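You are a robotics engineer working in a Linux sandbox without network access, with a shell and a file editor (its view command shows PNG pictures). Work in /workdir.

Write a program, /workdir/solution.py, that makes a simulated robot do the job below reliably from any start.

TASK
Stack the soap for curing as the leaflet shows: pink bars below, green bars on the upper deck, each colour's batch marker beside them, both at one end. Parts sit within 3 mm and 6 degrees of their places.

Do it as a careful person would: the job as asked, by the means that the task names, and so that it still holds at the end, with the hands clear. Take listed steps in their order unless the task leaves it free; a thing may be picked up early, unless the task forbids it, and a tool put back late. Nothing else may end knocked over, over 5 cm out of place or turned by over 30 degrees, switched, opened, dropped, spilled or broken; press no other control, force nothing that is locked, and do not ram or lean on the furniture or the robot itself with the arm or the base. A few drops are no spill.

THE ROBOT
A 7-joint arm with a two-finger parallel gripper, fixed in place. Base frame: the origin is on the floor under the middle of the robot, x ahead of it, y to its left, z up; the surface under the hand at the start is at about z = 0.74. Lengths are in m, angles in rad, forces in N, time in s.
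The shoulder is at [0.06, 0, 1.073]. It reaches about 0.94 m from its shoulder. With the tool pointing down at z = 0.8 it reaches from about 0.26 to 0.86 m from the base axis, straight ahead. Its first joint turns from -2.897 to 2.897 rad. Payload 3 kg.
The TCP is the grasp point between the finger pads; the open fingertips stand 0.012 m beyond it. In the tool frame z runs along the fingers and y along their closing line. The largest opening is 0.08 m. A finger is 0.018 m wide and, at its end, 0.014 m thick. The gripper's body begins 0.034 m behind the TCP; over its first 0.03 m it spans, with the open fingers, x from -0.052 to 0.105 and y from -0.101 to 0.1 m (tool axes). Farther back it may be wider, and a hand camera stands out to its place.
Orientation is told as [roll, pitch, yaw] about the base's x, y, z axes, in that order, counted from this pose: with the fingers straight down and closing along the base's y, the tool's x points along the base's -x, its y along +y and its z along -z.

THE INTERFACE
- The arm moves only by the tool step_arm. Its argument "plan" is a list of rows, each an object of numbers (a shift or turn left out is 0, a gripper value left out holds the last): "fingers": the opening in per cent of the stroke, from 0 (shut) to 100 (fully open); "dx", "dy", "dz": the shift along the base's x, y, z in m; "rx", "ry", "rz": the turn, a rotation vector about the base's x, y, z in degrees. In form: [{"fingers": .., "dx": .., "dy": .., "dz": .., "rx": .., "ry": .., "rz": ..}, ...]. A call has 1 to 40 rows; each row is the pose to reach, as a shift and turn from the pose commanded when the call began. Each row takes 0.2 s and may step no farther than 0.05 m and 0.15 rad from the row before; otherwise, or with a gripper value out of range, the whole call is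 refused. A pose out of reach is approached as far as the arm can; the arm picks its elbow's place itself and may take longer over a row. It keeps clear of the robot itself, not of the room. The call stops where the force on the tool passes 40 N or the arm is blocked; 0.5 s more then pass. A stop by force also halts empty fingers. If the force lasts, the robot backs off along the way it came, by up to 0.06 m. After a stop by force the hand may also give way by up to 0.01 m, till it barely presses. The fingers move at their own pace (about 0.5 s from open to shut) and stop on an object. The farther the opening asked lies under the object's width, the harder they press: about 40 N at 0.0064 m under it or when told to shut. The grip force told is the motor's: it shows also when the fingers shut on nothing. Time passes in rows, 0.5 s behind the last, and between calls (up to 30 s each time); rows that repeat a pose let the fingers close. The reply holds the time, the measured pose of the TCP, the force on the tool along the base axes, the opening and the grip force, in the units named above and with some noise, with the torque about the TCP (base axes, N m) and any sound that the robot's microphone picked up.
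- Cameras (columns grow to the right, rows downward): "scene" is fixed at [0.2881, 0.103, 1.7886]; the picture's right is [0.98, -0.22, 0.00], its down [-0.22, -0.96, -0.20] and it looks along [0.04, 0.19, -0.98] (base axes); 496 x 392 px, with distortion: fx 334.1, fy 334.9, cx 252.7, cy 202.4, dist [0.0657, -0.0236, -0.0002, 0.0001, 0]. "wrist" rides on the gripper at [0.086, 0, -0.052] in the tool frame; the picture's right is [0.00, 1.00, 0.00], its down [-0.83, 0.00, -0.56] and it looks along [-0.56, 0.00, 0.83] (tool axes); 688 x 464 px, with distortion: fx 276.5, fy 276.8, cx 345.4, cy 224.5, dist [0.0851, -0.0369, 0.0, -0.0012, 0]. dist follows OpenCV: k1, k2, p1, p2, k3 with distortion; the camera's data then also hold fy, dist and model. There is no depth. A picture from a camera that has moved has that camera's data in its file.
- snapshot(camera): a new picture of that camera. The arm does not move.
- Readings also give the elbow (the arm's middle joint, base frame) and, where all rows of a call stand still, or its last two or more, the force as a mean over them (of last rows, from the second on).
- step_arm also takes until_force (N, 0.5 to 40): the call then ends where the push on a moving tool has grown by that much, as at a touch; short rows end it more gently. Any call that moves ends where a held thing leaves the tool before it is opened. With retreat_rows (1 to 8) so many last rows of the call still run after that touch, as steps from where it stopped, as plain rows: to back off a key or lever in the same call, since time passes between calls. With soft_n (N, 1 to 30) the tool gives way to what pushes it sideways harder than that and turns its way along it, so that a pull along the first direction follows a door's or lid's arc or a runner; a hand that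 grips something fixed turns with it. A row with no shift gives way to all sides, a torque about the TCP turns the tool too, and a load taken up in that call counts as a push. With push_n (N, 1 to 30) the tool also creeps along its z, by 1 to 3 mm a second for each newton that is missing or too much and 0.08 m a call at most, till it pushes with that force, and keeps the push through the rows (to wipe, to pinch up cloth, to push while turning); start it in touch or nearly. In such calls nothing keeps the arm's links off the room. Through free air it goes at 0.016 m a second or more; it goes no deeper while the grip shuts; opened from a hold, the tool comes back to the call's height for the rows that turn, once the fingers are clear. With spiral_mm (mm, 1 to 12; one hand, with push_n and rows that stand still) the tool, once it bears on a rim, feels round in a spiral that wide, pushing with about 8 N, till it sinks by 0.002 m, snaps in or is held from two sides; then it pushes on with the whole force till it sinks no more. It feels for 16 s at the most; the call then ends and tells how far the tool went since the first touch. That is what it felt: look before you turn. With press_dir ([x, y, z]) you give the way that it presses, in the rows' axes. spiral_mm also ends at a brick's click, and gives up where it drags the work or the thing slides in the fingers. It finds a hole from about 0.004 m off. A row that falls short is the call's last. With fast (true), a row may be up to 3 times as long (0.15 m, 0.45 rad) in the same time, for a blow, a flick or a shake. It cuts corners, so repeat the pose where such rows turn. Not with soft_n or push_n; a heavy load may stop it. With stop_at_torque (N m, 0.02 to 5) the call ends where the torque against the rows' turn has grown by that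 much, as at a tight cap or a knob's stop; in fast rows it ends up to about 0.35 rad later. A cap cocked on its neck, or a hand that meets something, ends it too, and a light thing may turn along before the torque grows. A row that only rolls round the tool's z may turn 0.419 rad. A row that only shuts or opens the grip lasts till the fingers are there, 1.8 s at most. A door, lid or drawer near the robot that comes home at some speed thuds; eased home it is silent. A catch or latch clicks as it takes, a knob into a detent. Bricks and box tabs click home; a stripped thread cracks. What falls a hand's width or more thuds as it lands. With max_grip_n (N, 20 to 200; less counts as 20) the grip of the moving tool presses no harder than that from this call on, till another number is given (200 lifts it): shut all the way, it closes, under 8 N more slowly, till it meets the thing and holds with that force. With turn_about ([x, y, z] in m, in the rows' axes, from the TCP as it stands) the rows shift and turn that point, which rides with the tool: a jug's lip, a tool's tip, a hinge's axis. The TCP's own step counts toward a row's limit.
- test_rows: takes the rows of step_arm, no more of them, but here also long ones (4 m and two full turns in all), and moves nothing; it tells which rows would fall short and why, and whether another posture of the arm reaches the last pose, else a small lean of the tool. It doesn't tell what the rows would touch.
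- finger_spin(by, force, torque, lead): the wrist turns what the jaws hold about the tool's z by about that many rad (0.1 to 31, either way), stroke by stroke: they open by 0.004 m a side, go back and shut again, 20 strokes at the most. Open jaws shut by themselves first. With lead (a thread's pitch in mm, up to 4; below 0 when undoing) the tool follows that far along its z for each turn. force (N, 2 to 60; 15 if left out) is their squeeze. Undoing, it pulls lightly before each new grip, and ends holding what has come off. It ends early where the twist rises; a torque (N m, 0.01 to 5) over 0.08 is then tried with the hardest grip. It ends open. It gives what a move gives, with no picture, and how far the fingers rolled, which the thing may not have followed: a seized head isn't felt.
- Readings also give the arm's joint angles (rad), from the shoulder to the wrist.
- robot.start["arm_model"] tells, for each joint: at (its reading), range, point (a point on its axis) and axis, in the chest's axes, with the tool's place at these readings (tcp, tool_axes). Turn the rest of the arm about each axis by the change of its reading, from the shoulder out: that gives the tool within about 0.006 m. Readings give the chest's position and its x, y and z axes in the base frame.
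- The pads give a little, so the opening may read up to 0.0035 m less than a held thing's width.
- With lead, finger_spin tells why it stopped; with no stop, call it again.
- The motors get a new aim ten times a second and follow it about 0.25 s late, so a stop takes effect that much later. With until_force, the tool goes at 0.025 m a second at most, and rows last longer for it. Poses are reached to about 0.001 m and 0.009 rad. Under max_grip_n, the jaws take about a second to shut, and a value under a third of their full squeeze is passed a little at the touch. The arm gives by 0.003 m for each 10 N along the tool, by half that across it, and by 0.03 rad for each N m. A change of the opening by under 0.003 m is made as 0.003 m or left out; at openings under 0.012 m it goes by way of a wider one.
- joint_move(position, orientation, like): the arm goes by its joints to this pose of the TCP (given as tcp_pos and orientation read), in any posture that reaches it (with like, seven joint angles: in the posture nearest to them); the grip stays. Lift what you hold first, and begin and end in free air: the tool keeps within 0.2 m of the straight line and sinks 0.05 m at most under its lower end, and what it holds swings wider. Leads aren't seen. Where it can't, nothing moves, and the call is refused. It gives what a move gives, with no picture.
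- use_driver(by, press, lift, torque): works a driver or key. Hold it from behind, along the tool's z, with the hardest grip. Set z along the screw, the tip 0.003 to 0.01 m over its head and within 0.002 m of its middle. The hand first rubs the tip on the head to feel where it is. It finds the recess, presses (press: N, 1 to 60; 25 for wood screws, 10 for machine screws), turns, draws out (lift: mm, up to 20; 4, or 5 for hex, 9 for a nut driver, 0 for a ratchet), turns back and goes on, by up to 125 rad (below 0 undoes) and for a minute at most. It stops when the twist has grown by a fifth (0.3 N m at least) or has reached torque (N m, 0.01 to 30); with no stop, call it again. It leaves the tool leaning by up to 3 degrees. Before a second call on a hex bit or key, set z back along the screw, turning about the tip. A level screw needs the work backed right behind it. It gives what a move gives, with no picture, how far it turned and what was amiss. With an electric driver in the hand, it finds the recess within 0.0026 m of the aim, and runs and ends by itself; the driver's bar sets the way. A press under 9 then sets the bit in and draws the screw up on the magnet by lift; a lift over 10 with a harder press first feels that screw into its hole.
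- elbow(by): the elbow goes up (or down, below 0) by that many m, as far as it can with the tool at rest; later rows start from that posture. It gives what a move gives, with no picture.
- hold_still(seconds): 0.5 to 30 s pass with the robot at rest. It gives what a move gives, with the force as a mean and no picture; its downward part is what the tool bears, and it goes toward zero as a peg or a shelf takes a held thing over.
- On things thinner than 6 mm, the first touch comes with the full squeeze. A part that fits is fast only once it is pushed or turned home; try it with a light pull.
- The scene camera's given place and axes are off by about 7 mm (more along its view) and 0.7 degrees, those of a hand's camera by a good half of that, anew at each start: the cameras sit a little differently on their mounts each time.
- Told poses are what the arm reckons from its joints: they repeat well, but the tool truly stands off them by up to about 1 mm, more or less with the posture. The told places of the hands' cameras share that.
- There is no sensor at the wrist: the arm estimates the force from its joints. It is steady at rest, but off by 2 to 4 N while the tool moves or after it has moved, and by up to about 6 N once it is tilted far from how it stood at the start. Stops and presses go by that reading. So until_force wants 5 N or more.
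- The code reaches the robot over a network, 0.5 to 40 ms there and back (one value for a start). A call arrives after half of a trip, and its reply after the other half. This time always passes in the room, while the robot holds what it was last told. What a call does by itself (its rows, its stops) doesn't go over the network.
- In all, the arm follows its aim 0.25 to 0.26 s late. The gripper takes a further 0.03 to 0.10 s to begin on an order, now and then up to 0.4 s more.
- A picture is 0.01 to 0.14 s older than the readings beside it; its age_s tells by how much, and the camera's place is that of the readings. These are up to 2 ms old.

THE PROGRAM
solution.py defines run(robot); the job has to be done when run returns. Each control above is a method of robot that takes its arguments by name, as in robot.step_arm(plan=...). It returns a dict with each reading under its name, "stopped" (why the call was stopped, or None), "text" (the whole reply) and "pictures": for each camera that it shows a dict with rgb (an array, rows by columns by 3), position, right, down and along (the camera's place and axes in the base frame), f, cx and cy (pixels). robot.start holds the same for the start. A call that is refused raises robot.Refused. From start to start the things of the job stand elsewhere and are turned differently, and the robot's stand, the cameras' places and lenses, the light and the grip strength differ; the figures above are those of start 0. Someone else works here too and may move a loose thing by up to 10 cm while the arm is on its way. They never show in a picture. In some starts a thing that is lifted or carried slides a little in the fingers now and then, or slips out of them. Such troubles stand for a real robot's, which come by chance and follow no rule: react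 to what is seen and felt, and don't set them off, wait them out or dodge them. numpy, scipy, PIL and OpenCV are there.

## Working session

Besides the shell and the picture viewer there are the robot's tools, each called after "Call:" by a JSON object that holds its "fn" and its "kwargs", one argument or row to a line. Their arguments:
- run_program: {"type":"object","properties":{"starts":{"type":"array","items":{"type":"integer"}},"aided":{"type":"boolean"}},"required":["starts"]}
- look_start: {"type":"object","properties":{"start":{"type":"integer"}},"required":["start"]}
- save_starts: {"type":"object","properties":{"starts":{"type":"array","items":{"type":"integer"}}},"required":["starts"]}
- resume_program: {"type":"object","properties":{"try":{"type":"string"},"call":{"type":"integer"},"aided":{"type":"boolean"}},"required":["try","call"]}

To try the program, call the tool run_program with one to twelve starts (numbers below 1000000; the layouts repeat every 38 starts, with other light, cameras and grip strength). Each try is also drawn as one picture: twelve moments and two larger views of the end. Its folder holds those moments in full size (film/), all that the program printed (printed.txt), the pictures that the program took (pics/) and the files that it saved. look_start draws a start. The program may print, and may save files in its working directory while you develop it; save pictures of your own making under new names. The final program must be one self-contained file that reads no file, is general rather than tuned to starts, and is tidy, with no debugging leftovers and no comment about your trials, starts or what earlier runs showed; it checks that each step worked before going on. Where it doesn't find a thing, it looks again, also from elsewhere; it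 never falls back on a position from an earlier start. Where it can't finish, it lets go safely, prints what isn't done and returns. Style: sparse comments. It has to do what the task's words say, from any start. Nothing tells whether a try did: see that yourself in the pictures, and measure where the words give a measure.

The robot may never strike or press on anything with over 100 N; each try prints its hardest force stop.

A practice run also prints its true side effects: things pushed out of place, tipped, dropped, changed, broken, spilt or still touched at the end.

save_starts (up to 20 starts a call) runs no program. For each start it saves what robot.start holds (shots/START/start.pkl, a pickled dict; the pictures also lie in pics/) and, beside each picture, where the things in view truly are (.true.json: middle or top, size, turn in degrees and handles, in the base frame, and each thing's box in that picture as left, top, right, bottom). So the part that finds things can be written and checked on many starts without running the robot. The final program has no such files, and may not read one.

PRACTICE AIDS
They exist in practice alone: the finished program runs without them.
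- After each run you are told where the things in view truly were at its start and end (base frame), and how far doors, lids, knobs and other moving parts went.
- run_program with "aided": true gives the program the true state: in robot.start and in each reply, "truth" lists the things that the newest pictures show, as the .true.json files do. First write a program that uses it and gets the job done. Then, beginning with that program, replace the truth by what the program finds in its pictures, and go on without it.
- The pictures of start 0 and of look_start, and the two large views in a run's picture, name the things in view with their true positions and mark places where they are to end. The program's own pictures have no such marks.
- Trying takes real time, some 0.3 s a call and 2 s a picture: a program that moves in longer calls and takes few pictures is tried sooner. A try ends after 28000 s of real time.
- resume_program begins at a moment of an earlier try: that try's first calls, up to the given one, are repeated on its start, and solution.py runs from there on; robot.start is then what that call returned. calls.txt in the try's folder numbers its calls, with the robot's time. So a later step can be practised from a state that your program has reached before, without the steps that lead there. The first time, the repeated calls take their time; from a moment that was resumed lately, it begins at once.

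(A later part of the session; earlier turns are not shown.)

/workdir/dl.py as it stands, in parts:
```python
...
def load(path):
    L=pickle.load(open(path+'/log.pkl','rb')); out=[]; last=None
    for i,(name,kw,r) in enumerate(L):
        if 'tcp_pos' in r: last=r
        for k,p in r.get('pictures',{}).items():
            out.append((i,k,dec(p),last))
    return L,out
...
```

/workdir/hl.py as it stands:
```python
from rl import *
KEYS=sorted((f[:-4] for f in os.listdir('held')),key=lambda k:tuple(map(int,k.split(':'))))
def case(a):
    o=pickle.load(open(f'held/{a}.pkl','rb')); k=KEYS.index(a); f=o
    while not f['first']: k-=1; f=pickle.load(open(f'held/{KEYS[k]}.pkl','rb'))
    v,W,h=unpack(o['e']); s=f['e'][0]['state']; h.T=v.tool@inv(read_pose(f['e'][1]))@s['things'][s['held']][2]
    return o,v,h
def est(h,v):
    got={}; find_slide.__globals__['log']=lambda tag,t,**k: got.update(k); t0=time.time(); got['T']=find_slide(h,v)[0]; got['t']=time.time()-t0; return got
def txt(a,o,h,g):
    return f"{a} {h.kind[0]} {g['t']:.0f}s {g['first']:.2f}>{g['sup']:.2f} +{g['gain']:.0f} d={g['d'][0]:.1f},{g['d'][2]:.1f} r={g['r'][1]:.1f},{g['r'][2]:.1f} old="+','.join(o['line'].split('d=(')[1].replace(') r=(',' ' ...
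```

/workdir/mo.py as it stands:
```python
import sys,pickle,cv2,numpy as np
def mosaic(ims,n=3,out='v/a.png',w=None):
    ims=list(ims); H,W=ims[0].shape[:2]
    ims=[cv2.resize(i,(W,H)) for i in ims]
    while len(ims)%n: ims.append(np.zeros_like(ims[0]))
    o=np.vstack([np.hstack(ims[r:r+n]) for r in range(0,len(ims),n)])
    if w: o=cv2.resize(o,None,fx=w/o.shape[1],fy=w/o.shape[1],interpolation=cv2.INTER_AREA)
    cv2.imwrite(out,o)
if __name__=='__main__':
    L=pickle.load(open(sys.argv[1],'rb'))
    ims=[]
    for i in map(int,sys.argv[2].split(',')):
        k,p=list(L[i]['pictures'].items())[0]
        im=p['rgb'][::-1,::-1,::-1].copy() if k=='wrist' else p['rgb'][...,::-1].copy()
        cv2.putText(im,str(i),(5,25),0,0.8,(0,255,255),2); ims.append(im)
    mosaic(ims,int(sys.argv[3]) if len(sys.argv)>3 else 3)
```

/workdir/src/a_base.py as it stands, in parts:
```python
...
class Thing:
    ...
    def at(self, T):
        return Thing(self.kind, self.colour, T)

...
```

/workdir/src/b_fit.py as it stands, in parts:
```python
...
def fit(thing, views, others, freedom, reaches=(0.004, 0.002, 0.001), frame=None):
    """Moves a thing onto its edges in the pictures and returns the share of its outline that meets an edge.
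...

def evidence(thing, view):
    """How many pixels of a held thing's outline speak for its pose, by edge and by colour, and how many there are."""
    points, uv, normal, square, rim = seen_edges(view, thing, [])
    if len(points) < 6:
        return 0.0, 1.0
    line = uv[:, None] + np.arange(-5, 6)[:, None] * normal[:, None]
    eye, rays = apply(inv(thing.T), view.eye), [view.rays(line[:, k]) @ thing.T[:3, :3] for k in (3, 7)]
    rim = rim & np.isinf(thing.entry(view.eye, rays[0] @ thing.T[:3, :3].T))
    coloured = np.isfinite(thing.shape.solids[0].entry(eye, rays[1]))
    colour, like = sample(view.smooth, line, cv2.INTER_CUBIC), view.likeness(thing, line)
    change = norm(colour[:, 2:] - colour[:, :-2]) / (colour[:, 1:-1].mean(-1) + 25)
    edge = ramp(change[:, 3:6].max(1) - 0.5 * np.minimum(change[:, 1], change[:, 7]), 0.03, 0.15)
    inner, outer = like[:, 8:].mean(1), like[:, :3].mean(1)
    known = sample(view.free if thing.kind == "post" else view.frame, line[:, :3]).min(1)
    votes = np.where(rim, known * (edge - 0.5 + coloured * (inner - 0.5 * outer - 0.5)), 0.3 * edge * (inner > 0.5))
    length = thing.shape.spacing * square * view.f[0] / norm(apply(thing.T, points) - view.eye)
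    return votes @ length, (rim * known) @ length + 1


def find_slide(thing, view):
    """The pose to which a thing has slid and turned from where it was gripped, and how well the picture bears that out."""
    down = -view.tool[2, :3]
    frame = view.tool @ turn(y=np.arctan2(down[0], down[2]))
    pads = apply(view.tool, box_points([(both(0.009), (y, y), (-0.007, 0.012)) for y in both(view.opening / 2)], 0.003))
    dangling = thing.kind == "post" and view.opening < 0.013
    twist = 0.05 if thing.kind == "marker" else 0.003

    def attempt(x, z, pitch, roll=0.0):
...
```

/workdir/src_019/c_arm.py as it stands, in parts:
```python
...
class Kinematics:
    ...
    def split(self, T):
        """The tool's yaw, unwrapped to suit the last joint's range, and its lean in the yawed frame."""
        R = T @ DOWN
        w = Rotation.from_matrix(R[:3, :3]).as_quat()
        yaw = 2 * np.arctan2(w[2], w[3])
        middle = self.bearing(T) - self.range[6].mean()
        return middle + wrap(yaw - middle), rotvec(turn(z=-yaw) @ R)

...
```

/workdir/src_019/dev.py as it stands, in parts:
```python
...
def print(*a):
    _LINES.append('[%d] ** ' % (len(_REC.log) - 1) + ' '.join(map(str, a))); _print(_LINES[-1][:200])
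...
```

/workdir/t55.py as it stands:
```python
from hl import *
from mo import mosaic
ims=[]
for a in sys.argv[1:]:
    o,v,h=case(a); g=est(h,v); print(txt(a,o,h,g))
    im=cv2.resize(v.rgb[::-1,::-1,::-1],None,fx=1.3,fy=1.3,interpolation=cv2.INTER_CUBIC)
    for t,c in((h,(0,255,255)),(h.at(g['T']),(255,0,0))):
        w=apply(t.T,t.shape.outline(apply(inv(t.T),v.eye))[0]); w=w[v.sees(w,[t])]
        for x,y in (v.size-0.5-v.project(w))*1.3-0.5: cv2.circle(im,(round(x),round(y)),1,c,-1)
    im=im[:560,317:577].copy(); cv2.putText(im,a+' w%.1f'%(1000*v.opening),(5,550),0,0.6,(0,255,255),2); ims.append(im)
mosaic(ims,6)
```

```bash
cd /workdir; export OMP_NUM_THREADS=1 OPENBLAS_NUM_THREADS=1; cat > t57.py <<'E'
import pickle,numpy as np,sys
R=pickle.load(open('heldres.pkl','rb'))
for k in('bar','post','marker','deck'):
    G=[g for g in R.values() if g['kind']==k]; s=np.array([g['sup'] for g in G])
    print(k,len(G),'sup pct',np.percentile(s,[0,2,10,50,90]).round(2),'time',np.mean([g['t'] for g in G]).round(1),'wide',sum(g['n']>140 for g in G))
for a,g in R.items():
    if g['isfirst'] and (abs(g['d']).max()>0.1 or abs(g['r'][1])>0.1 or g['sup']<0.5 or any(abs(float(x.split('short=')[1].split()[0]))>2.5 for x in g['next'] if 'short=' in x)): print(g['txt'])
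E
python t57.py
```

```text
bar 288 sup pct [0.54 0.77 0.95 1.08 1.17] time 1.3 wide 4
post 125 sup pct [0.51 0.57 0.62 0.73 0.84] time 1.1 wide 4
marker 103 sup pct [0.12 0.14 0.16 0.74 0.9 ] time 2.2 wide 43
deck 40 sup pct [0.49 0.6  0.65 0.7  0.79] time 3.2 wide 1
13:42:29 m 1s 0.82>0.82 +0 d=-0.0,-0.0 r=0.0,-0.0 old=-0.5,-0.1,-0.2 11.20 0.20
13:42:57 b 1s 1.07>1.09 +1 d=0.7,0.1 r=0.2,-0.0 old=0.6,-1.5,0.2 -0.30
13:42:69 b 1s 0.99>1.11 +73 d=1.2,0.6 r=0.2,0.0 old=1.0,-0.8,0.2 -0.00
13:42:203 b 1s 1.13>1.18 +10 d=-0.3,0.4 r=0.4,-0.0 old=1.2,-1.0,-0.5 0.20
13:42:227 b 1s 1.17>1.21 +2 d=-0.7,-0.2 r=0.3,-0.0 old=-0.1,-1.6,-0.2 0.00
13:44:39 b 1s 1.11>1.16 +17 d=0.1,0.7 r=0.4,0.0 old=0.2,-0.8,0.3 -0.10
13:44:87 b 1s 1.09>1.17 +31 d=1.0,0.2 r=0.6,0.0 old=0.9,0.2,0.8 7.90 -0.01
13:44:130 m 1s 0.46>0.88 +130 d=4.0,4.7 r=4.8,-0.3 old=4.5,3.4,0.9 10.95 10.55 10.25
13:44:201 p 1s 0.61>0.61 +1 d=0.0,0.0 r=0.0,0.0 old=0.1,0.0,0.0 13.30 13.02
13:44:290 d 3s 0.72>0.72 +0 d=0.0,-0.0 r=-0.0,0.0 old=0.5,-0.3,-0.0 12.80 12.80
13:44:322 b 1s 1.11>1.24 +76 d=0.4,-0.3 r=0.6,0.0 old=0.5,-1.7,0.3 -0.40
13:44:379 b 1s 1.18>1.21 +2 d=-0.8,0.3 r=0.2,-0.0 old=1.1,-1.4,-0.6 -0.10
13:44:425 b 1s 1.13>1.18 +12 d=-0.3,-0.1 r=0.3,0.0 old=-0.1,-1.4,-0.1 -0.30
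13:46:27 b 1s 1.13>1.12 +42 d=0.7,0.1 r=-1.0,-0.0 old=2.4,-1.7,-0.9 0.23
13:49:29 m 4s 0.21>0.21 +0 d=-0.0,-0.0 r=-0.0,0.0 old=-0.1,1.1,-0.2 12.28 11.98
13:49:298 b 1s 1.10>1.18 +22 d=-0.7,1.2 r=1.2,0.0 old=0.8,-0.6,0.8 -0.00
13:49:310 b 1s 1.13>1.21 +35 d=0.1,1.4 r=0.9,0.0 old=0.1,-0.3,0.3 0.20
13:50:40 b 1s 1.09>1.14 +18 d=0.3,0.6 r=1.1,-0.0 old=2.4,-1.5,-0.7 0.22
13:50:52 b 1s 1.02>1.07 +16 d=-1.3,0.6 r=1.0,-0.0 old=-1.3,-1.4,0.3 -0.10
13:50:64 b 1s 1.01>1.06 +13 d=-1.1,0.6 r=0.7,-0.0 old=-1.0,-0.9,0.2 0.30
13:50:88 b 1s 1.07>1.13 +23 d=-0.2,-0.1 r=1.1,0.0 old=0.6,-1.4,1.5 0.10
13:50:185 d 3s 0.54>0.94 +227 d=-0.5,-0.4 r=0.3,-0.1 old=0.7,-0.7,0.3 -0.00
13:50:209 b 1s 1.06>1.13 +24 d=0.5,0.3 r=0.5,-0.0 old=0.5,-1.5,0.3 -0.20
13:50:302 b 1s 1.07>1.13 +7 d=-1.3,0.3 r=-0.0,-0.0 old=0.5,-1.7,-0.4 -0.10
13:53:42 b 1s 1.12>1.15 +9 d=-0.0,0.3 r=0.6,0.0 old=0.1,-1.3,-0.3 -0.20
13:53:54 b 1s 0.99>1.06 +26 d=0.1,0.7 r=1.1,-0.0 old=0.1,-0.9,0.2 1.80
13:53:127 p 1s 0.71>0.71 +8 d=0.4,6.0 r=-1.7,-0.0 old=0.1,0.6,0.0 0.10
13:53:175 d 3s 0.60>0.68 +171 d=-0.5,-0.1 r=-0.2,-0.1 old=-0.3,-0.4,-0.5 -0.10
13:53:239 b 1s 1.08>1.14 +30 d=0.4,1.0 r=1.2,-0.0 old=0.3,-0.5,1.9 -0.00
13:53:252 b 1s 0.92>1.12 +124 d=0.6,0.5 r=1.3,-0.0 old=0.4,-1.0,0.8 6.80 -0.33
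13:54:39 b 1s 1.12>1.16 +9 d=-0.5,0.0 r=0.8,0.0 old=-0.5,-1.9,0.4 0.10
13:54:51 b 1s -0.25>1.05 +785 d=-2.6,19.7 r=-0.7,-0.0 old=-0.7,18.7,-2.6 1.96
13:54:75 b 1s 1.09>1.17 +39 d=0.6,-0.3 r=0.4,0.0 old=0.6,-1.7,0.2 -0.10
13:54:87 b 1s 0.96>1.13 +87 d=1.4,-0.3 r=0.9,-0.0 old=2.3,-1.5,0.8 0.17
13:57:40 b 1s 1.20>1.13 +5 d=-0.5,0.8 r=1.0,0.0 old=-0.2,-1.4,-0.2 -0.00
13:57:153 p 1s 0.29>0.72 +145 d=0.0,20.6 r=0.0,0.0 old=0.0,20.6,0.0 0.09
13:57:190 m 1s 0.37>0.80 +155 d=-0.0,8.6 r=-0.0,0.0 old=-0.6,9.0,-0.6 0.11
13:57:202 b 1s 1.16>1.22 +19 d=0.2,0.3 r=0.5,-0.0 old=0.3,-1.5,0.3 0.10
13:57:242 b 1s 1.09>1.15 +19 d=-0.4,0.3 r=1.2,0.0 old=-0.3,-1.7,0.3 -0.10
13:57:282 b 1s 1.08>1.08 +0 d=0.0,-0.0 r=0.0,0.0 old=1.6,-2.8,0.1 2.78 2.78 2.78
14:40:30 m 4s 0.07>0.27 +132 d=5.6,0.6 r=8.8,0.3 old=-0.1,3.3,-0.2 10.73 10.13 9.83
14:40:49 b 1s 1.07>1.15 +38 d=-1.1,0.1 r=1.1,0.0 old=-0.8,-1.7,-0.1 -0.30
14:40:162 p 1s 0.76>0.77 +0 d=0.0,-0.0 r=0.0,0.0 old=-0.0,5.9,0.0 -6.14
14:40:212 b 1s 1.08>1.11 +10 d=-0.7,0.1 r=1.2,0.0 old=0.1,-1.1,-0.0 -0.30
14:40:238 b 1s 1.02>1.11 +52 d=0.6,-0.3 r=0.4,0.0 old=0.7,-1.5,-0.0 7.40 -0.10
14:40:255 b 1s 1.13>1.18 +5 d=-0.3,-0.3 r=0.4,0.0 old=1.2,-1.4,-0.5 0.10
14:43:64 b 1s 0.91>0.96 +18 d=0.2,0.7 r=1.3,-0.0 old=0.4,-0.5,2.0 0.89
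14:43:77 b 1s 0.69>0.75 +37 d=-0.6,0.9 r=0.5,0.0 old=-0.7,-1.3,-0.1 -0.00
14:43:89 b 1s 0.95>1.01 +24 d=0.1,-0.0 r=1.0,-0.0 old=0.2,-1.2,0.1 0.10
14:43:167 p 1s 0.82>0.82 +0 d=-0.0,0.0 r=0.0,-0.0 old=-0.0,0.2,0.0 12.10 -0.30
14:43:183 d 3s 0.58>0.65 +161 d=-0.3,-0.1 r=-0.1,-0.0 old=0.4,-0.2,-0.1 13.00 12.90
14:43:230 b 1s 0.87>0.90 +4 d=0.4,0.7 r=1.3,-0.0 old=1.1,-0.5,1.1 -0.10
14:43:255 b 1s 0.98>1.01 +2 d=-1.4,0.7 r=0.9,0.0 old=0.8,-1.0,-1.0 -0.00
14:43:268 b 1s 1.07>1.11 +6 d=0.1,-0.0 r=0.7,-0.0 old=0.0,-1.5,1.2 0.00
14:46:61 b 1s 0.97>1.11 +80 d=0.3,-1.0 r=-0.4,0.0 old=2.5,-2.8,-0.0 2.71 2.71 2.71
14:46:89 b 1s 1.07>1.12 +12 d=1.5,-0.1 r=-0.3,-0.0 old=3.1,-1.0,-1.8 0.50
14:46:252 b 1s 1.01>1.07 +17 d=-1.1,0.6 r=0.4,0.0 old=-1.1,-0.9,0.4 0.20
14:47:29 m 1s 0.78>0.78 +0 d=0.0,0.0 r=-0.0,0.0 old=1.4,-0.2,-0.2 13.00 -0.10
14:47:58 b 1s -0.16>1.12 +858 d=-0.6,21.7 r=1.1,0.0 old=0.4,20.9,-0.7 1.00
14:47:185 m 1s 0.62>0.96 +102 d=-3.5,0.9 r=1.2,-0.1 old=-2.2,-0.6,-1.6 0.04
14:47:198 b 1s 1.00>1.05 +8 d=-0.5,0.1 r=1.5,0.0 old=-0.3,-1.3,0.7 -0.10
14:47:268 p 1s 0.66>0.66 +0 d=-0.0,0.0 r=-0.0,-0.0 old=-0.2,0.6,-0.1 13.00 -0.00
14:49:41 m 1s 0.60>0.74 +47 d=-2.9,-1.0 r=-1.4,0.1 old=-1.3,-0.9,-0.2 -0.90
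14:49:118 b 1s 1.07>1.13 +25 d=0.7,0.6 r=0.5,-0.0 old=1.5,-0.9,0.0 -0.10
14:49:132 b 1s 1.17>1.22 +9 d=-0.8,0.3 r=0.3,-0.0 old=0.5,-1.1,-0.1 0.10
14:49:170 p 1s 0.80>0.80 +7 d=-0.0,0.0 r=-0.0,-0.0 old=-0.0,0.7,-0.0 13.00 -0.10
14:49:187 p 1s 0.77>0.77 +0 d=-0.0,0.0 r=-0.0,-0.0 old=-0.3,0.7,-0.0 12.30 -0.00
14:49:203 d 3s 0.68>0.68 +0 d=0.0,-0.0 r=0.0,-0.0 old=-0.3,-0.2,0.4 12.90 12.50
14:49:270 d 3s 0.60>0.65 +139 d=-0.6,0.4 r=-0.3,-0.0 old=0.0,0.6,2.5 13.00 13.00
14:49:305 b 1s 1.08>1.15 +27 d=-0.9,0.5 r=1.0,0.0 old=-0.0,-1.1,1.3 0.10
14:49:344 b 1s 1.10>1.13 +9 d=-0.1,0.6 r=1.0,0.0 old=-0.1,-1.1,0.8 0.20
14:53:42 b 1s 0.89>0.92 +8 d=-0.6,0.9 r=1.4,0.0 old=-0.6,-0.8,0.1 0.10
14:53:55 b 1s 0.81>0.90 +37 d=0.7,0.3 r=0.4,0.0 old=0.3,-0.8,4.1 1.38
14:53:134 p 1s 0.76>0.73 +2 d=-0.4,16.9 r=-5.1,-0.0 old=0.1,-0.1,0.0 -0.10
14:53:185 d 3s 0.22>0.69 +1579 d=0.0,5.7 r=-0.0,0.0 old=0.7,5.4,-0.1 0.91
14:53:198 m 1s 0.86>0.86 +0 d=-0.0,-0.0 r=0.0,-0.0 old=-1.0,-0.4,-2.3 12.36 0.26
14:53:214 b 1s 0.90>0.97 +25 d=-0.2,0.7 r=1.2,0.0 old=0.0,-0.8,-0.2 0.00
14:53:240 b 1s 0.93>0.96 +5 d=-0.8,0.5 r=0.8,-0.0 old=0.0,19.6,-1.9 0.00
14:53:315 b 1s 0.98>1.09 +59 d=1.6,-0.8 r=-0.2,-0.0 old=3.8,-2.5,-0.1 2.27 2.17 2.07
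14:54:27 b 1s 0.90>0.94 +17 d=-0.2,0.0 r=0.7,-0.0 old=-0.2,26.8,-4.1 -0.10
14:54:52 b 1s 0.93>1.03 +41 d=-0.9,-0.4 r=0.9,0.0 old=-0.6,-2.1,1.1 0.10
14:54:64 b 1s 1.01>1.05 +5 d=-1.0,0.2 r=1.3,-0.0 old=-1.0,-1.9,0.6 -0.10
14:54:76 b 1s 1.01>1.11 +39 d=-0.7,-0.5 r=1.0,-0.0 old=0.4,-1.5,0.6 0.20
14:54:88 b 1s 0.95>1.08 +71 d=1.0,-0.6 r=1.0,-0.0 old=2.6,-1.9,-0.7 0.14
14:54:100 b 1s 0.97>1.02 +4 d=1.0,-0.6 r=-1.1,0.0 old=0.9,-1.5,-0.6 0.00
14:54:178 p 1s 0.74>0.74 +0 d=0.0,-0.0 r=0.0,-0.0 old=0.3,-0.3,0.0 12.80 11.10
14:54:198 p 1s 0.86>0.86 +0 d=-0.0,-0.0 r=-0.0,-0.0 old=-0.2,-0.3,-0.0 13.30 13.10
14:54:279 d 3s 0.72>0.72 +0 d=0.0,-0.0 r=-0.0,0.0 old=0.5,-0.7,0.0 13.10 13.00
14:54:328 b 1s 0.95>1.00 +28 d=1.3,-0.1 r=0.7,0.0 old=1.5,-1.6,0.0 0.50
14:54:353 b 1s 1.06>1.06 +0 d=-0.0,-0.0 r=0.0,0.0 old=1.7,-2.5,-2.0 2.79 2.79 2.79
14:54:369 b 1s 1.06>1.12 +16 d=-0.6,0.0 r=0.8,-0.0 old=-0.6,-1.5,0.4 0.00
14:54:382 b 1s 1.12>1.12 +0 d=0.0,-0.0 r=-0.0,-0.0 old=2.9,-3.2,0.3 3.10 3.10 3.10
14:57:67 b 1s 0.81>0.97 +87 d=1.1,0.9 r=0.4,0.0 old=1.1,-0.3,0.9 0.40
14:57:135 b 1s 0.56>0.78 +191 d=1.3,0.7 r=0.1,0.0 old=1.3,-1.0,-0.2 0.21
14:57:160 b 1s 0.93>1.06 +90 d=0.8,0.5 r=0.3,0.0 old=1.0,-1.2,0.2 -0.10
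14:57:188 b 4s 0.33>0.54 +100 d=10.8,-2.0 r=17.3,0.0 old=-0.3,1.4,0.1 
14:57:316 d 3s 0.74>0.79 +109 d=-0.1,-0.6 r=0.1,-0.1 old=0.3,-0.7,0.4 -0.10
14:57:330 m 1s 0.71>0.83 +14 d=-2.0,-0.1 r=-0.6,0.3 old=-1.5,-0.6,0.2 -0.52
14:57:343 b 1s 0.97>1.06 +48 d=0.5,0.1 r=1.7,0.0 old=0.4,-0.9,3.3 2.18 1.68
14:57:421 b 1s 1.07>1.12 +10 d=-0.4,0.2 r=0.9,0.0 old=-0.1,-1.6,1.3 -0.10
14:57:482 b 1s 1.14>1.14 +0 d=0.0,-0.0 r=-0.0,-0.0 old=2.4,-2.7,0.3 2.88 2.88 2.88
16:76:38 b 1s 0.97>1.04 +32 d=-1.3,0.3 r=1.6,0.0 old=-0.7,0.6,0.4 0.10
16:76:114 b 1s 1.14>1.20 +11 d=-1.2,-0.0 r=0.9,0.0 old=0.3,0.1,-1.0 -0.00
16:76:152 m 1s 0.86>0.89 +2 d=-0.6,2.2 r=1.4,1.5 old=-1.0,1.2,1.7 -0.04
16:76:230 d 3s 0.74>0.76 +56 d=0.1,0.1 r=0.2,-0.0 old=-0.2,0.4,-0.2 -0.00
16:76:256 b 1s 0.89>1.02 +75 d=-1.5,0.3 r=1.2,0.0 old=-1.0,0.1,0.5 0.10
16:77:31 m 1s 0.84>0.84 +0 d=-0.0,-0.0 r=0.0,2.0 old=-1.3,-0.2,0.6 10.90 10.80 -0.30
16:77:46 b 1s 1.11>1.15 +14 d=-0.9,-0.1 r=1.5,0.0 old=-0.3,0.0,0.3 -0.20
16:77:72 b 1s 1.04>1.06 +5 d=-0.6,0.2 r=1.1,-0.0 old=-0.2,0.4,0.4 -0.10
16:77:184 m 1s 0.62>0.68 +11 d=1.4,-0.6 r=-0.4,-0.5 old=-1.8,-0.7,-0.3 13.10 0.20
16:77:213 b 1s 0.94>1.07 +69 d=-2.3,1.3 r=3.0,-0.0 old=-1.8,0.0,1.0 -0.20
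16:77:226 b 1s 1.11>1.17 +31 d=-1.0,1.0 r=1.4,-0.0 old=-0.8,1.0,1.0 0.40
16:77:277 b 1s 1.14>1.20 +6 d=-1.4,0.4 r=1.5,-0.0 old=-0.7,0.4,1.1 -0.20
16:79:27 b 1s 0.93>1.00 +15 d=-1.1,0.3 r=1.0,-0.0 old=-0.9,0.1,0.6 -0.30
16:79:40 b 1s 0.69>0.87 +92 d=-1.3,0.9 r=1.5,-0.0 old=-1.0,0.7,0.3 -0.20
16:79:52 b 1s 0.80>0.85 +6 d=-1.4,0.1 r=1.6,-0.0 old=-0.7,0.4,-0.3 -0.10
16:79:65 b 1s 0.89>0.94 +13 d=-1.0,0.7 r=0.9,-0.0 old=-1.0,0.5,0.7 -0.30
16:79:241 d 3s 0.60>0.65 +138 d=-0.5,0.0 r=-1.0,-0.0 old=-0.1,-0.3,-0.7 0.10
16:79:268 b 1s 0.85>0.96 +36 d=-1.0,0.5 r=0.9,-0.0 old=-0.9,0.6,0.4 0.10
16:79:331 b 1s 0.85>0.94 +29 d=-0.9,0.8 r=0.5,-0.0 old=-0.0,0.4,-0.5 0.20
16:79:357 b 1s 0.95>0.98 +4 d=-0.8,0.5 r=0.7,0.0 old=-0.6,0.7,0.3 0.20
16:80:30 m 1s 0.75>0.83 +6 d=-1.0,0.2 r=1.4,0.2 old=-0.4,-0.5,0.2 -0.30
16:80:42 b 1s 1.04>1.08 +0 d=-0.8,0.2 r=1.5,-0.0 old=-0.7,0.3,1.1 0.20
16:80:180 m 1s 0.63>0.80 +59 d=-2.5,2.3 r=0.4,0.4 old=-1.9,2.0,0.1 0.50
16:80:218 b 1s 0.96>1.03 +22 d=-1.8,0.9 r=2.1,-0.0 old=-0.9,0.9,0.3 -0.00
16:80:269 b 1s 0.92>1.16 +112 d=-3.0,1.0 r=0.4,0.0 old=-1.6,1.1,-0.9 0.00
16:80:312 b 1s 0.73>0.79 +11 d=-1.1,-0.4 r=-0.8,-0.0 old=-0.2,-0.5,-1.4 -0.25
16:82:39 b 1s 0.82>1.00 +99 d=-1.2,0.3 r=1.4,0.0 old=-1.0,0.9,0.4 0.10
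16:82:51 b 1s 0.88>0.98 +49 d=-0.7,-0.3 r=0.9,0.0 old=-0.7,0.4,0.6 -0.40
16:82:102 p 3s 0.68>0.90 +326 d=-0.8,25.8 r=1.0,-0.0 old=0.1,25.2,0.0 0.14
16:82:114 b 1s 0.68>0.70 +16 d=0.3,1.8 r=0.1,-0.0 old=0.4,0.7,1.0 0.10
16:82:133 m 1s 0.72>0.81 +27 d=2.2,-2.0 r=4.8,0.2 old=1.6,-1.2,0.4 9.24 8.94 8.54
16:83:55 b 1s 1.06>1.10 +8 d=-0.6,0.4 r=0.9,-0.0 old=-0.4,0.7,-0.5 0.30
16:83:67 b 1s 1.11>1.16 +14 d=-0.9,0.3 r=1.4,-0.0 old=-0.6,0.5,0.4 -0.30
16:83:166 d 3s 0.71>0.76 +139 d=-0.4,-0.0 r=-0.0,0.0 old=-0.2,-0.2,0.1 0.10
16:83:191 b 1s 1.13>1.16 +3 d=-0.4,0.5 r=0.7,-0.0 old=0.1,0.4,0.6 0.10
16:83:204 b 1s 0.85>1.16 +178 d=-1.8,0.5 r=1.1,0.0 old=-1.1,0.7,0.2 0.20
16:83:216 b 1s 1.08>1.16 +21 d=-1.5,0.6 r=1.2,0.0 old=-1.3,0.6,0.5 0.30
16:86:29 m 1s 0.45>0.80 +52 d=-4.3,1.7 r=-7.3,-0.2 old=-0.2,3.3,-0.4 12.98 11.69
16:86:67 b 1s 1.05>1.09 +2 d=-0.7,0.6 r=1.2,0.0 old=0.0,0.1,0.4 0.10
16:86:79 b 1s 1.02>1.08 +17 d=-1.4,0.2 r=1.0,-0.0 old=-1.2,0.2,0.5 -0.10
16:86:132 p 3s 0.00>0.65 +467 d=9.4,34.4 r=12.7,0.0 old=-0.0,38.3,-0.0 5.13 3.83 2.53
16:86:177 p 1s 0.75>0.66 +0 d=-0.0,0.0 r=0.0,0.0 old=-0.0,16.7,0.0 -16.87
16:86:203 p 1s 0.24>0.68 +118 d=-0.0,21.0 r=-0.0,-0.0 old=-0.4,38.8,-0.0 -17.11
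16:88:41 b 1s 1.11>1.17 +22 d=-1.3,0.3 r=1.3,0.0 old=-1.2,0.4,0.8 -0.10
16:88:54 b 1s 1.09>1.14 +14 d=-1.2,0.4 r=1.1,0.0 old=-1.0,0.9,0.7 0.00
16:88:129 b 1s -0.33>1.17 +888 d=0.7,24.4 r=0.6,-0.1 old=1.8,24.5,-0.4 -1.08
16:88:216 b 1s 1.13>1.18 +20 d=-0.9,0.6 r=0.8,0.0 old=-0.6,1.0,0.1 0.00
16:88:229 b 2s 1.08>1.19 +53 d=-1.2,0.8 r=1.0,0.0 old=-0.4,0.9,-0.3 0.20
16:88:281 b 1s 0.77>0.93 +100 d=0.9,0.6 r=-1.6,0.0 old=0.8,0.8,-0.3 -0.00
```

```bash
cd /workdir; export OMP_NUM_THREADS=1 OPENBLAS_NUM_THREADS=1; python t55.py 13:49:29 14:40:30 13:44:130 16:86:29 14:47:185 14:49:41 14:40:162 14:53:134 13:53:127 14:57:188 16:82:102 16:80:180 | cut -c1-90
```

```text
13:49:29 m 3s 0.21>0.21 +0 d=-0.0,-0.0 r=-0.0,0.0 old=-0.1,1.1,-0.2 12.28 11.98
14:40:30 m 3s 0.07>0.27 +132 d=5.6,0.6 r=8.8,0.3 old=-0.1,3.3,-0.2 10.73 10.13 9.83
13:44:130 m 1s 0.46>0.88 +130 d=4.0,4.7 r=4.8,-0.3 old=4.5,3.4,0.9 10.95 10.55 10.25
16:86:29 m 1s 0.45>0.80 +52 d=-4.3,1.7 r=-7.3,-0.2 old=-0.2,3.3,-0.4 12.98 11.69
14:47:185 m 1s 0.62>0.96 +102 d=-3.5,0.9 r=1.2,-0.1 old=-2.2,-0.6,-1.6 0.04
14:49:41 m 1s 0.60>0.74 +47 d=-2.9,-1.0 r=-1.4,0.1 old=-1.3,-0.9,-0.2 -0.90
14:40:162 p 1s 0.76>0.77 +0 d=0.0,-0.0 r=0.0,0.0 old=-0.0,5.9,0.0 -6.14
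14:53:134 p 1s 0.76>0.73 +2 d=-0.4,16.9 r=-5.1,-0.0 old=0.1,-0.1,0.0 -0.10
13:53:127 p 1s 0.71>0.71 +8 d=0.4,6.0 r=-1.7,-0.0 old=0.1,0.6,0.0 0.10
14:57:188 b 3s 0.33>0.54 +100 d=10.8,-2.0 r=17.3,0.0 old=-0.3,1.4,0.1 
16:82:102 p 2s 0.68>0.90 +326 d=-0.8,25.8 r=1.0,-0.0 old=0.1,25.2,0.0 0.14
16:80:180 m 1s 0.63>0.80 +59 d=-2.5,2.3 r=0.4,0.4 old=-1.9,2.0,0.1 0.50
```

View /workdir/v/a.png

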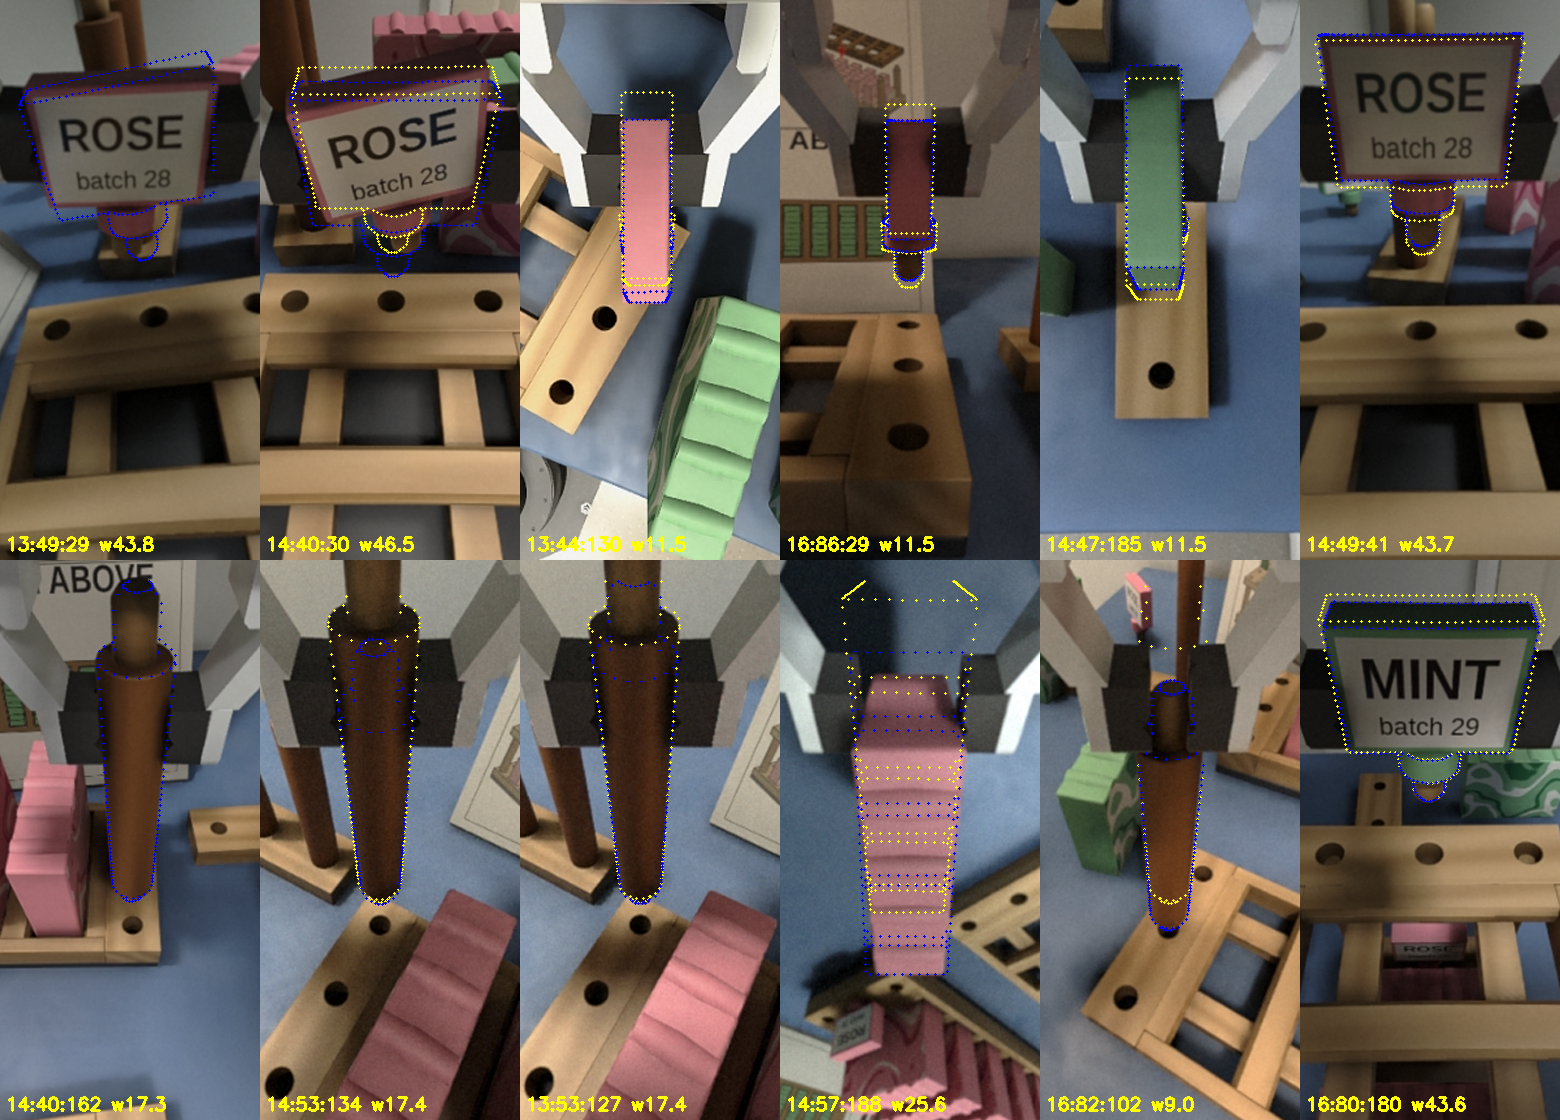

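```bash
cd /workdir; export OMP_NUM_THREADS=1 OPENBLAS_NUM_THREADS=1; cat > t58.py <<'E'
from hl import *
from mo import mosaic
src=open('src/b_fit.py').read(); a=src.index('def evidence'); b=src.index('def find_slide')
exec(src[a:b].replace('return votes @ length, (rim * known) @ length + 1','return uv,votes,length,rim,known,edge').replace('def evidence','def ev2'))
ims=[]
for a in sys.argv[1:]:
    o,v,h=case(a); g=est(h,v); n=h.at(h.T); fit(n,[v],[],(0.0003,0.0007,0.01,0.005,0.006,0.003),frame=v.tool)
    for t in (n,h.at(g['T'])):
        uv,votes,length,rim,known,edge=ev2(t,v); print(a,round(votes@length),round((votes*rim)@length),round(rim*known@length),round(rim*(1-known)@length))
        im=cv2.resize(np.uint8(255*(v.rgb[::-1,::-1,::-1]/255)**0.6),None,fx=3,fy=3,interpolation=cv2.INTER_CUBIC)
        for (x,y),w,k in zip((v.size-0.5-uv)*3-0.5,votes,known): cv2.circle(im,(round(x),round(y)),2,(255,0,0) if k<.5 else (0,int(np.clip(128+200*w,0,255)),int(np.clip(128-200*w,0,255))),-1)
        ims.append(im[:850,880:1200])
mosaic(ims,4)
E
python t58.py 14:53:134 13:53:127
```

```text
14:53:134 233 216 305 224
14:53:134 263 242 362 137
13:53:127 228 210 321 226
13:53:127 267 253 372 185
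```

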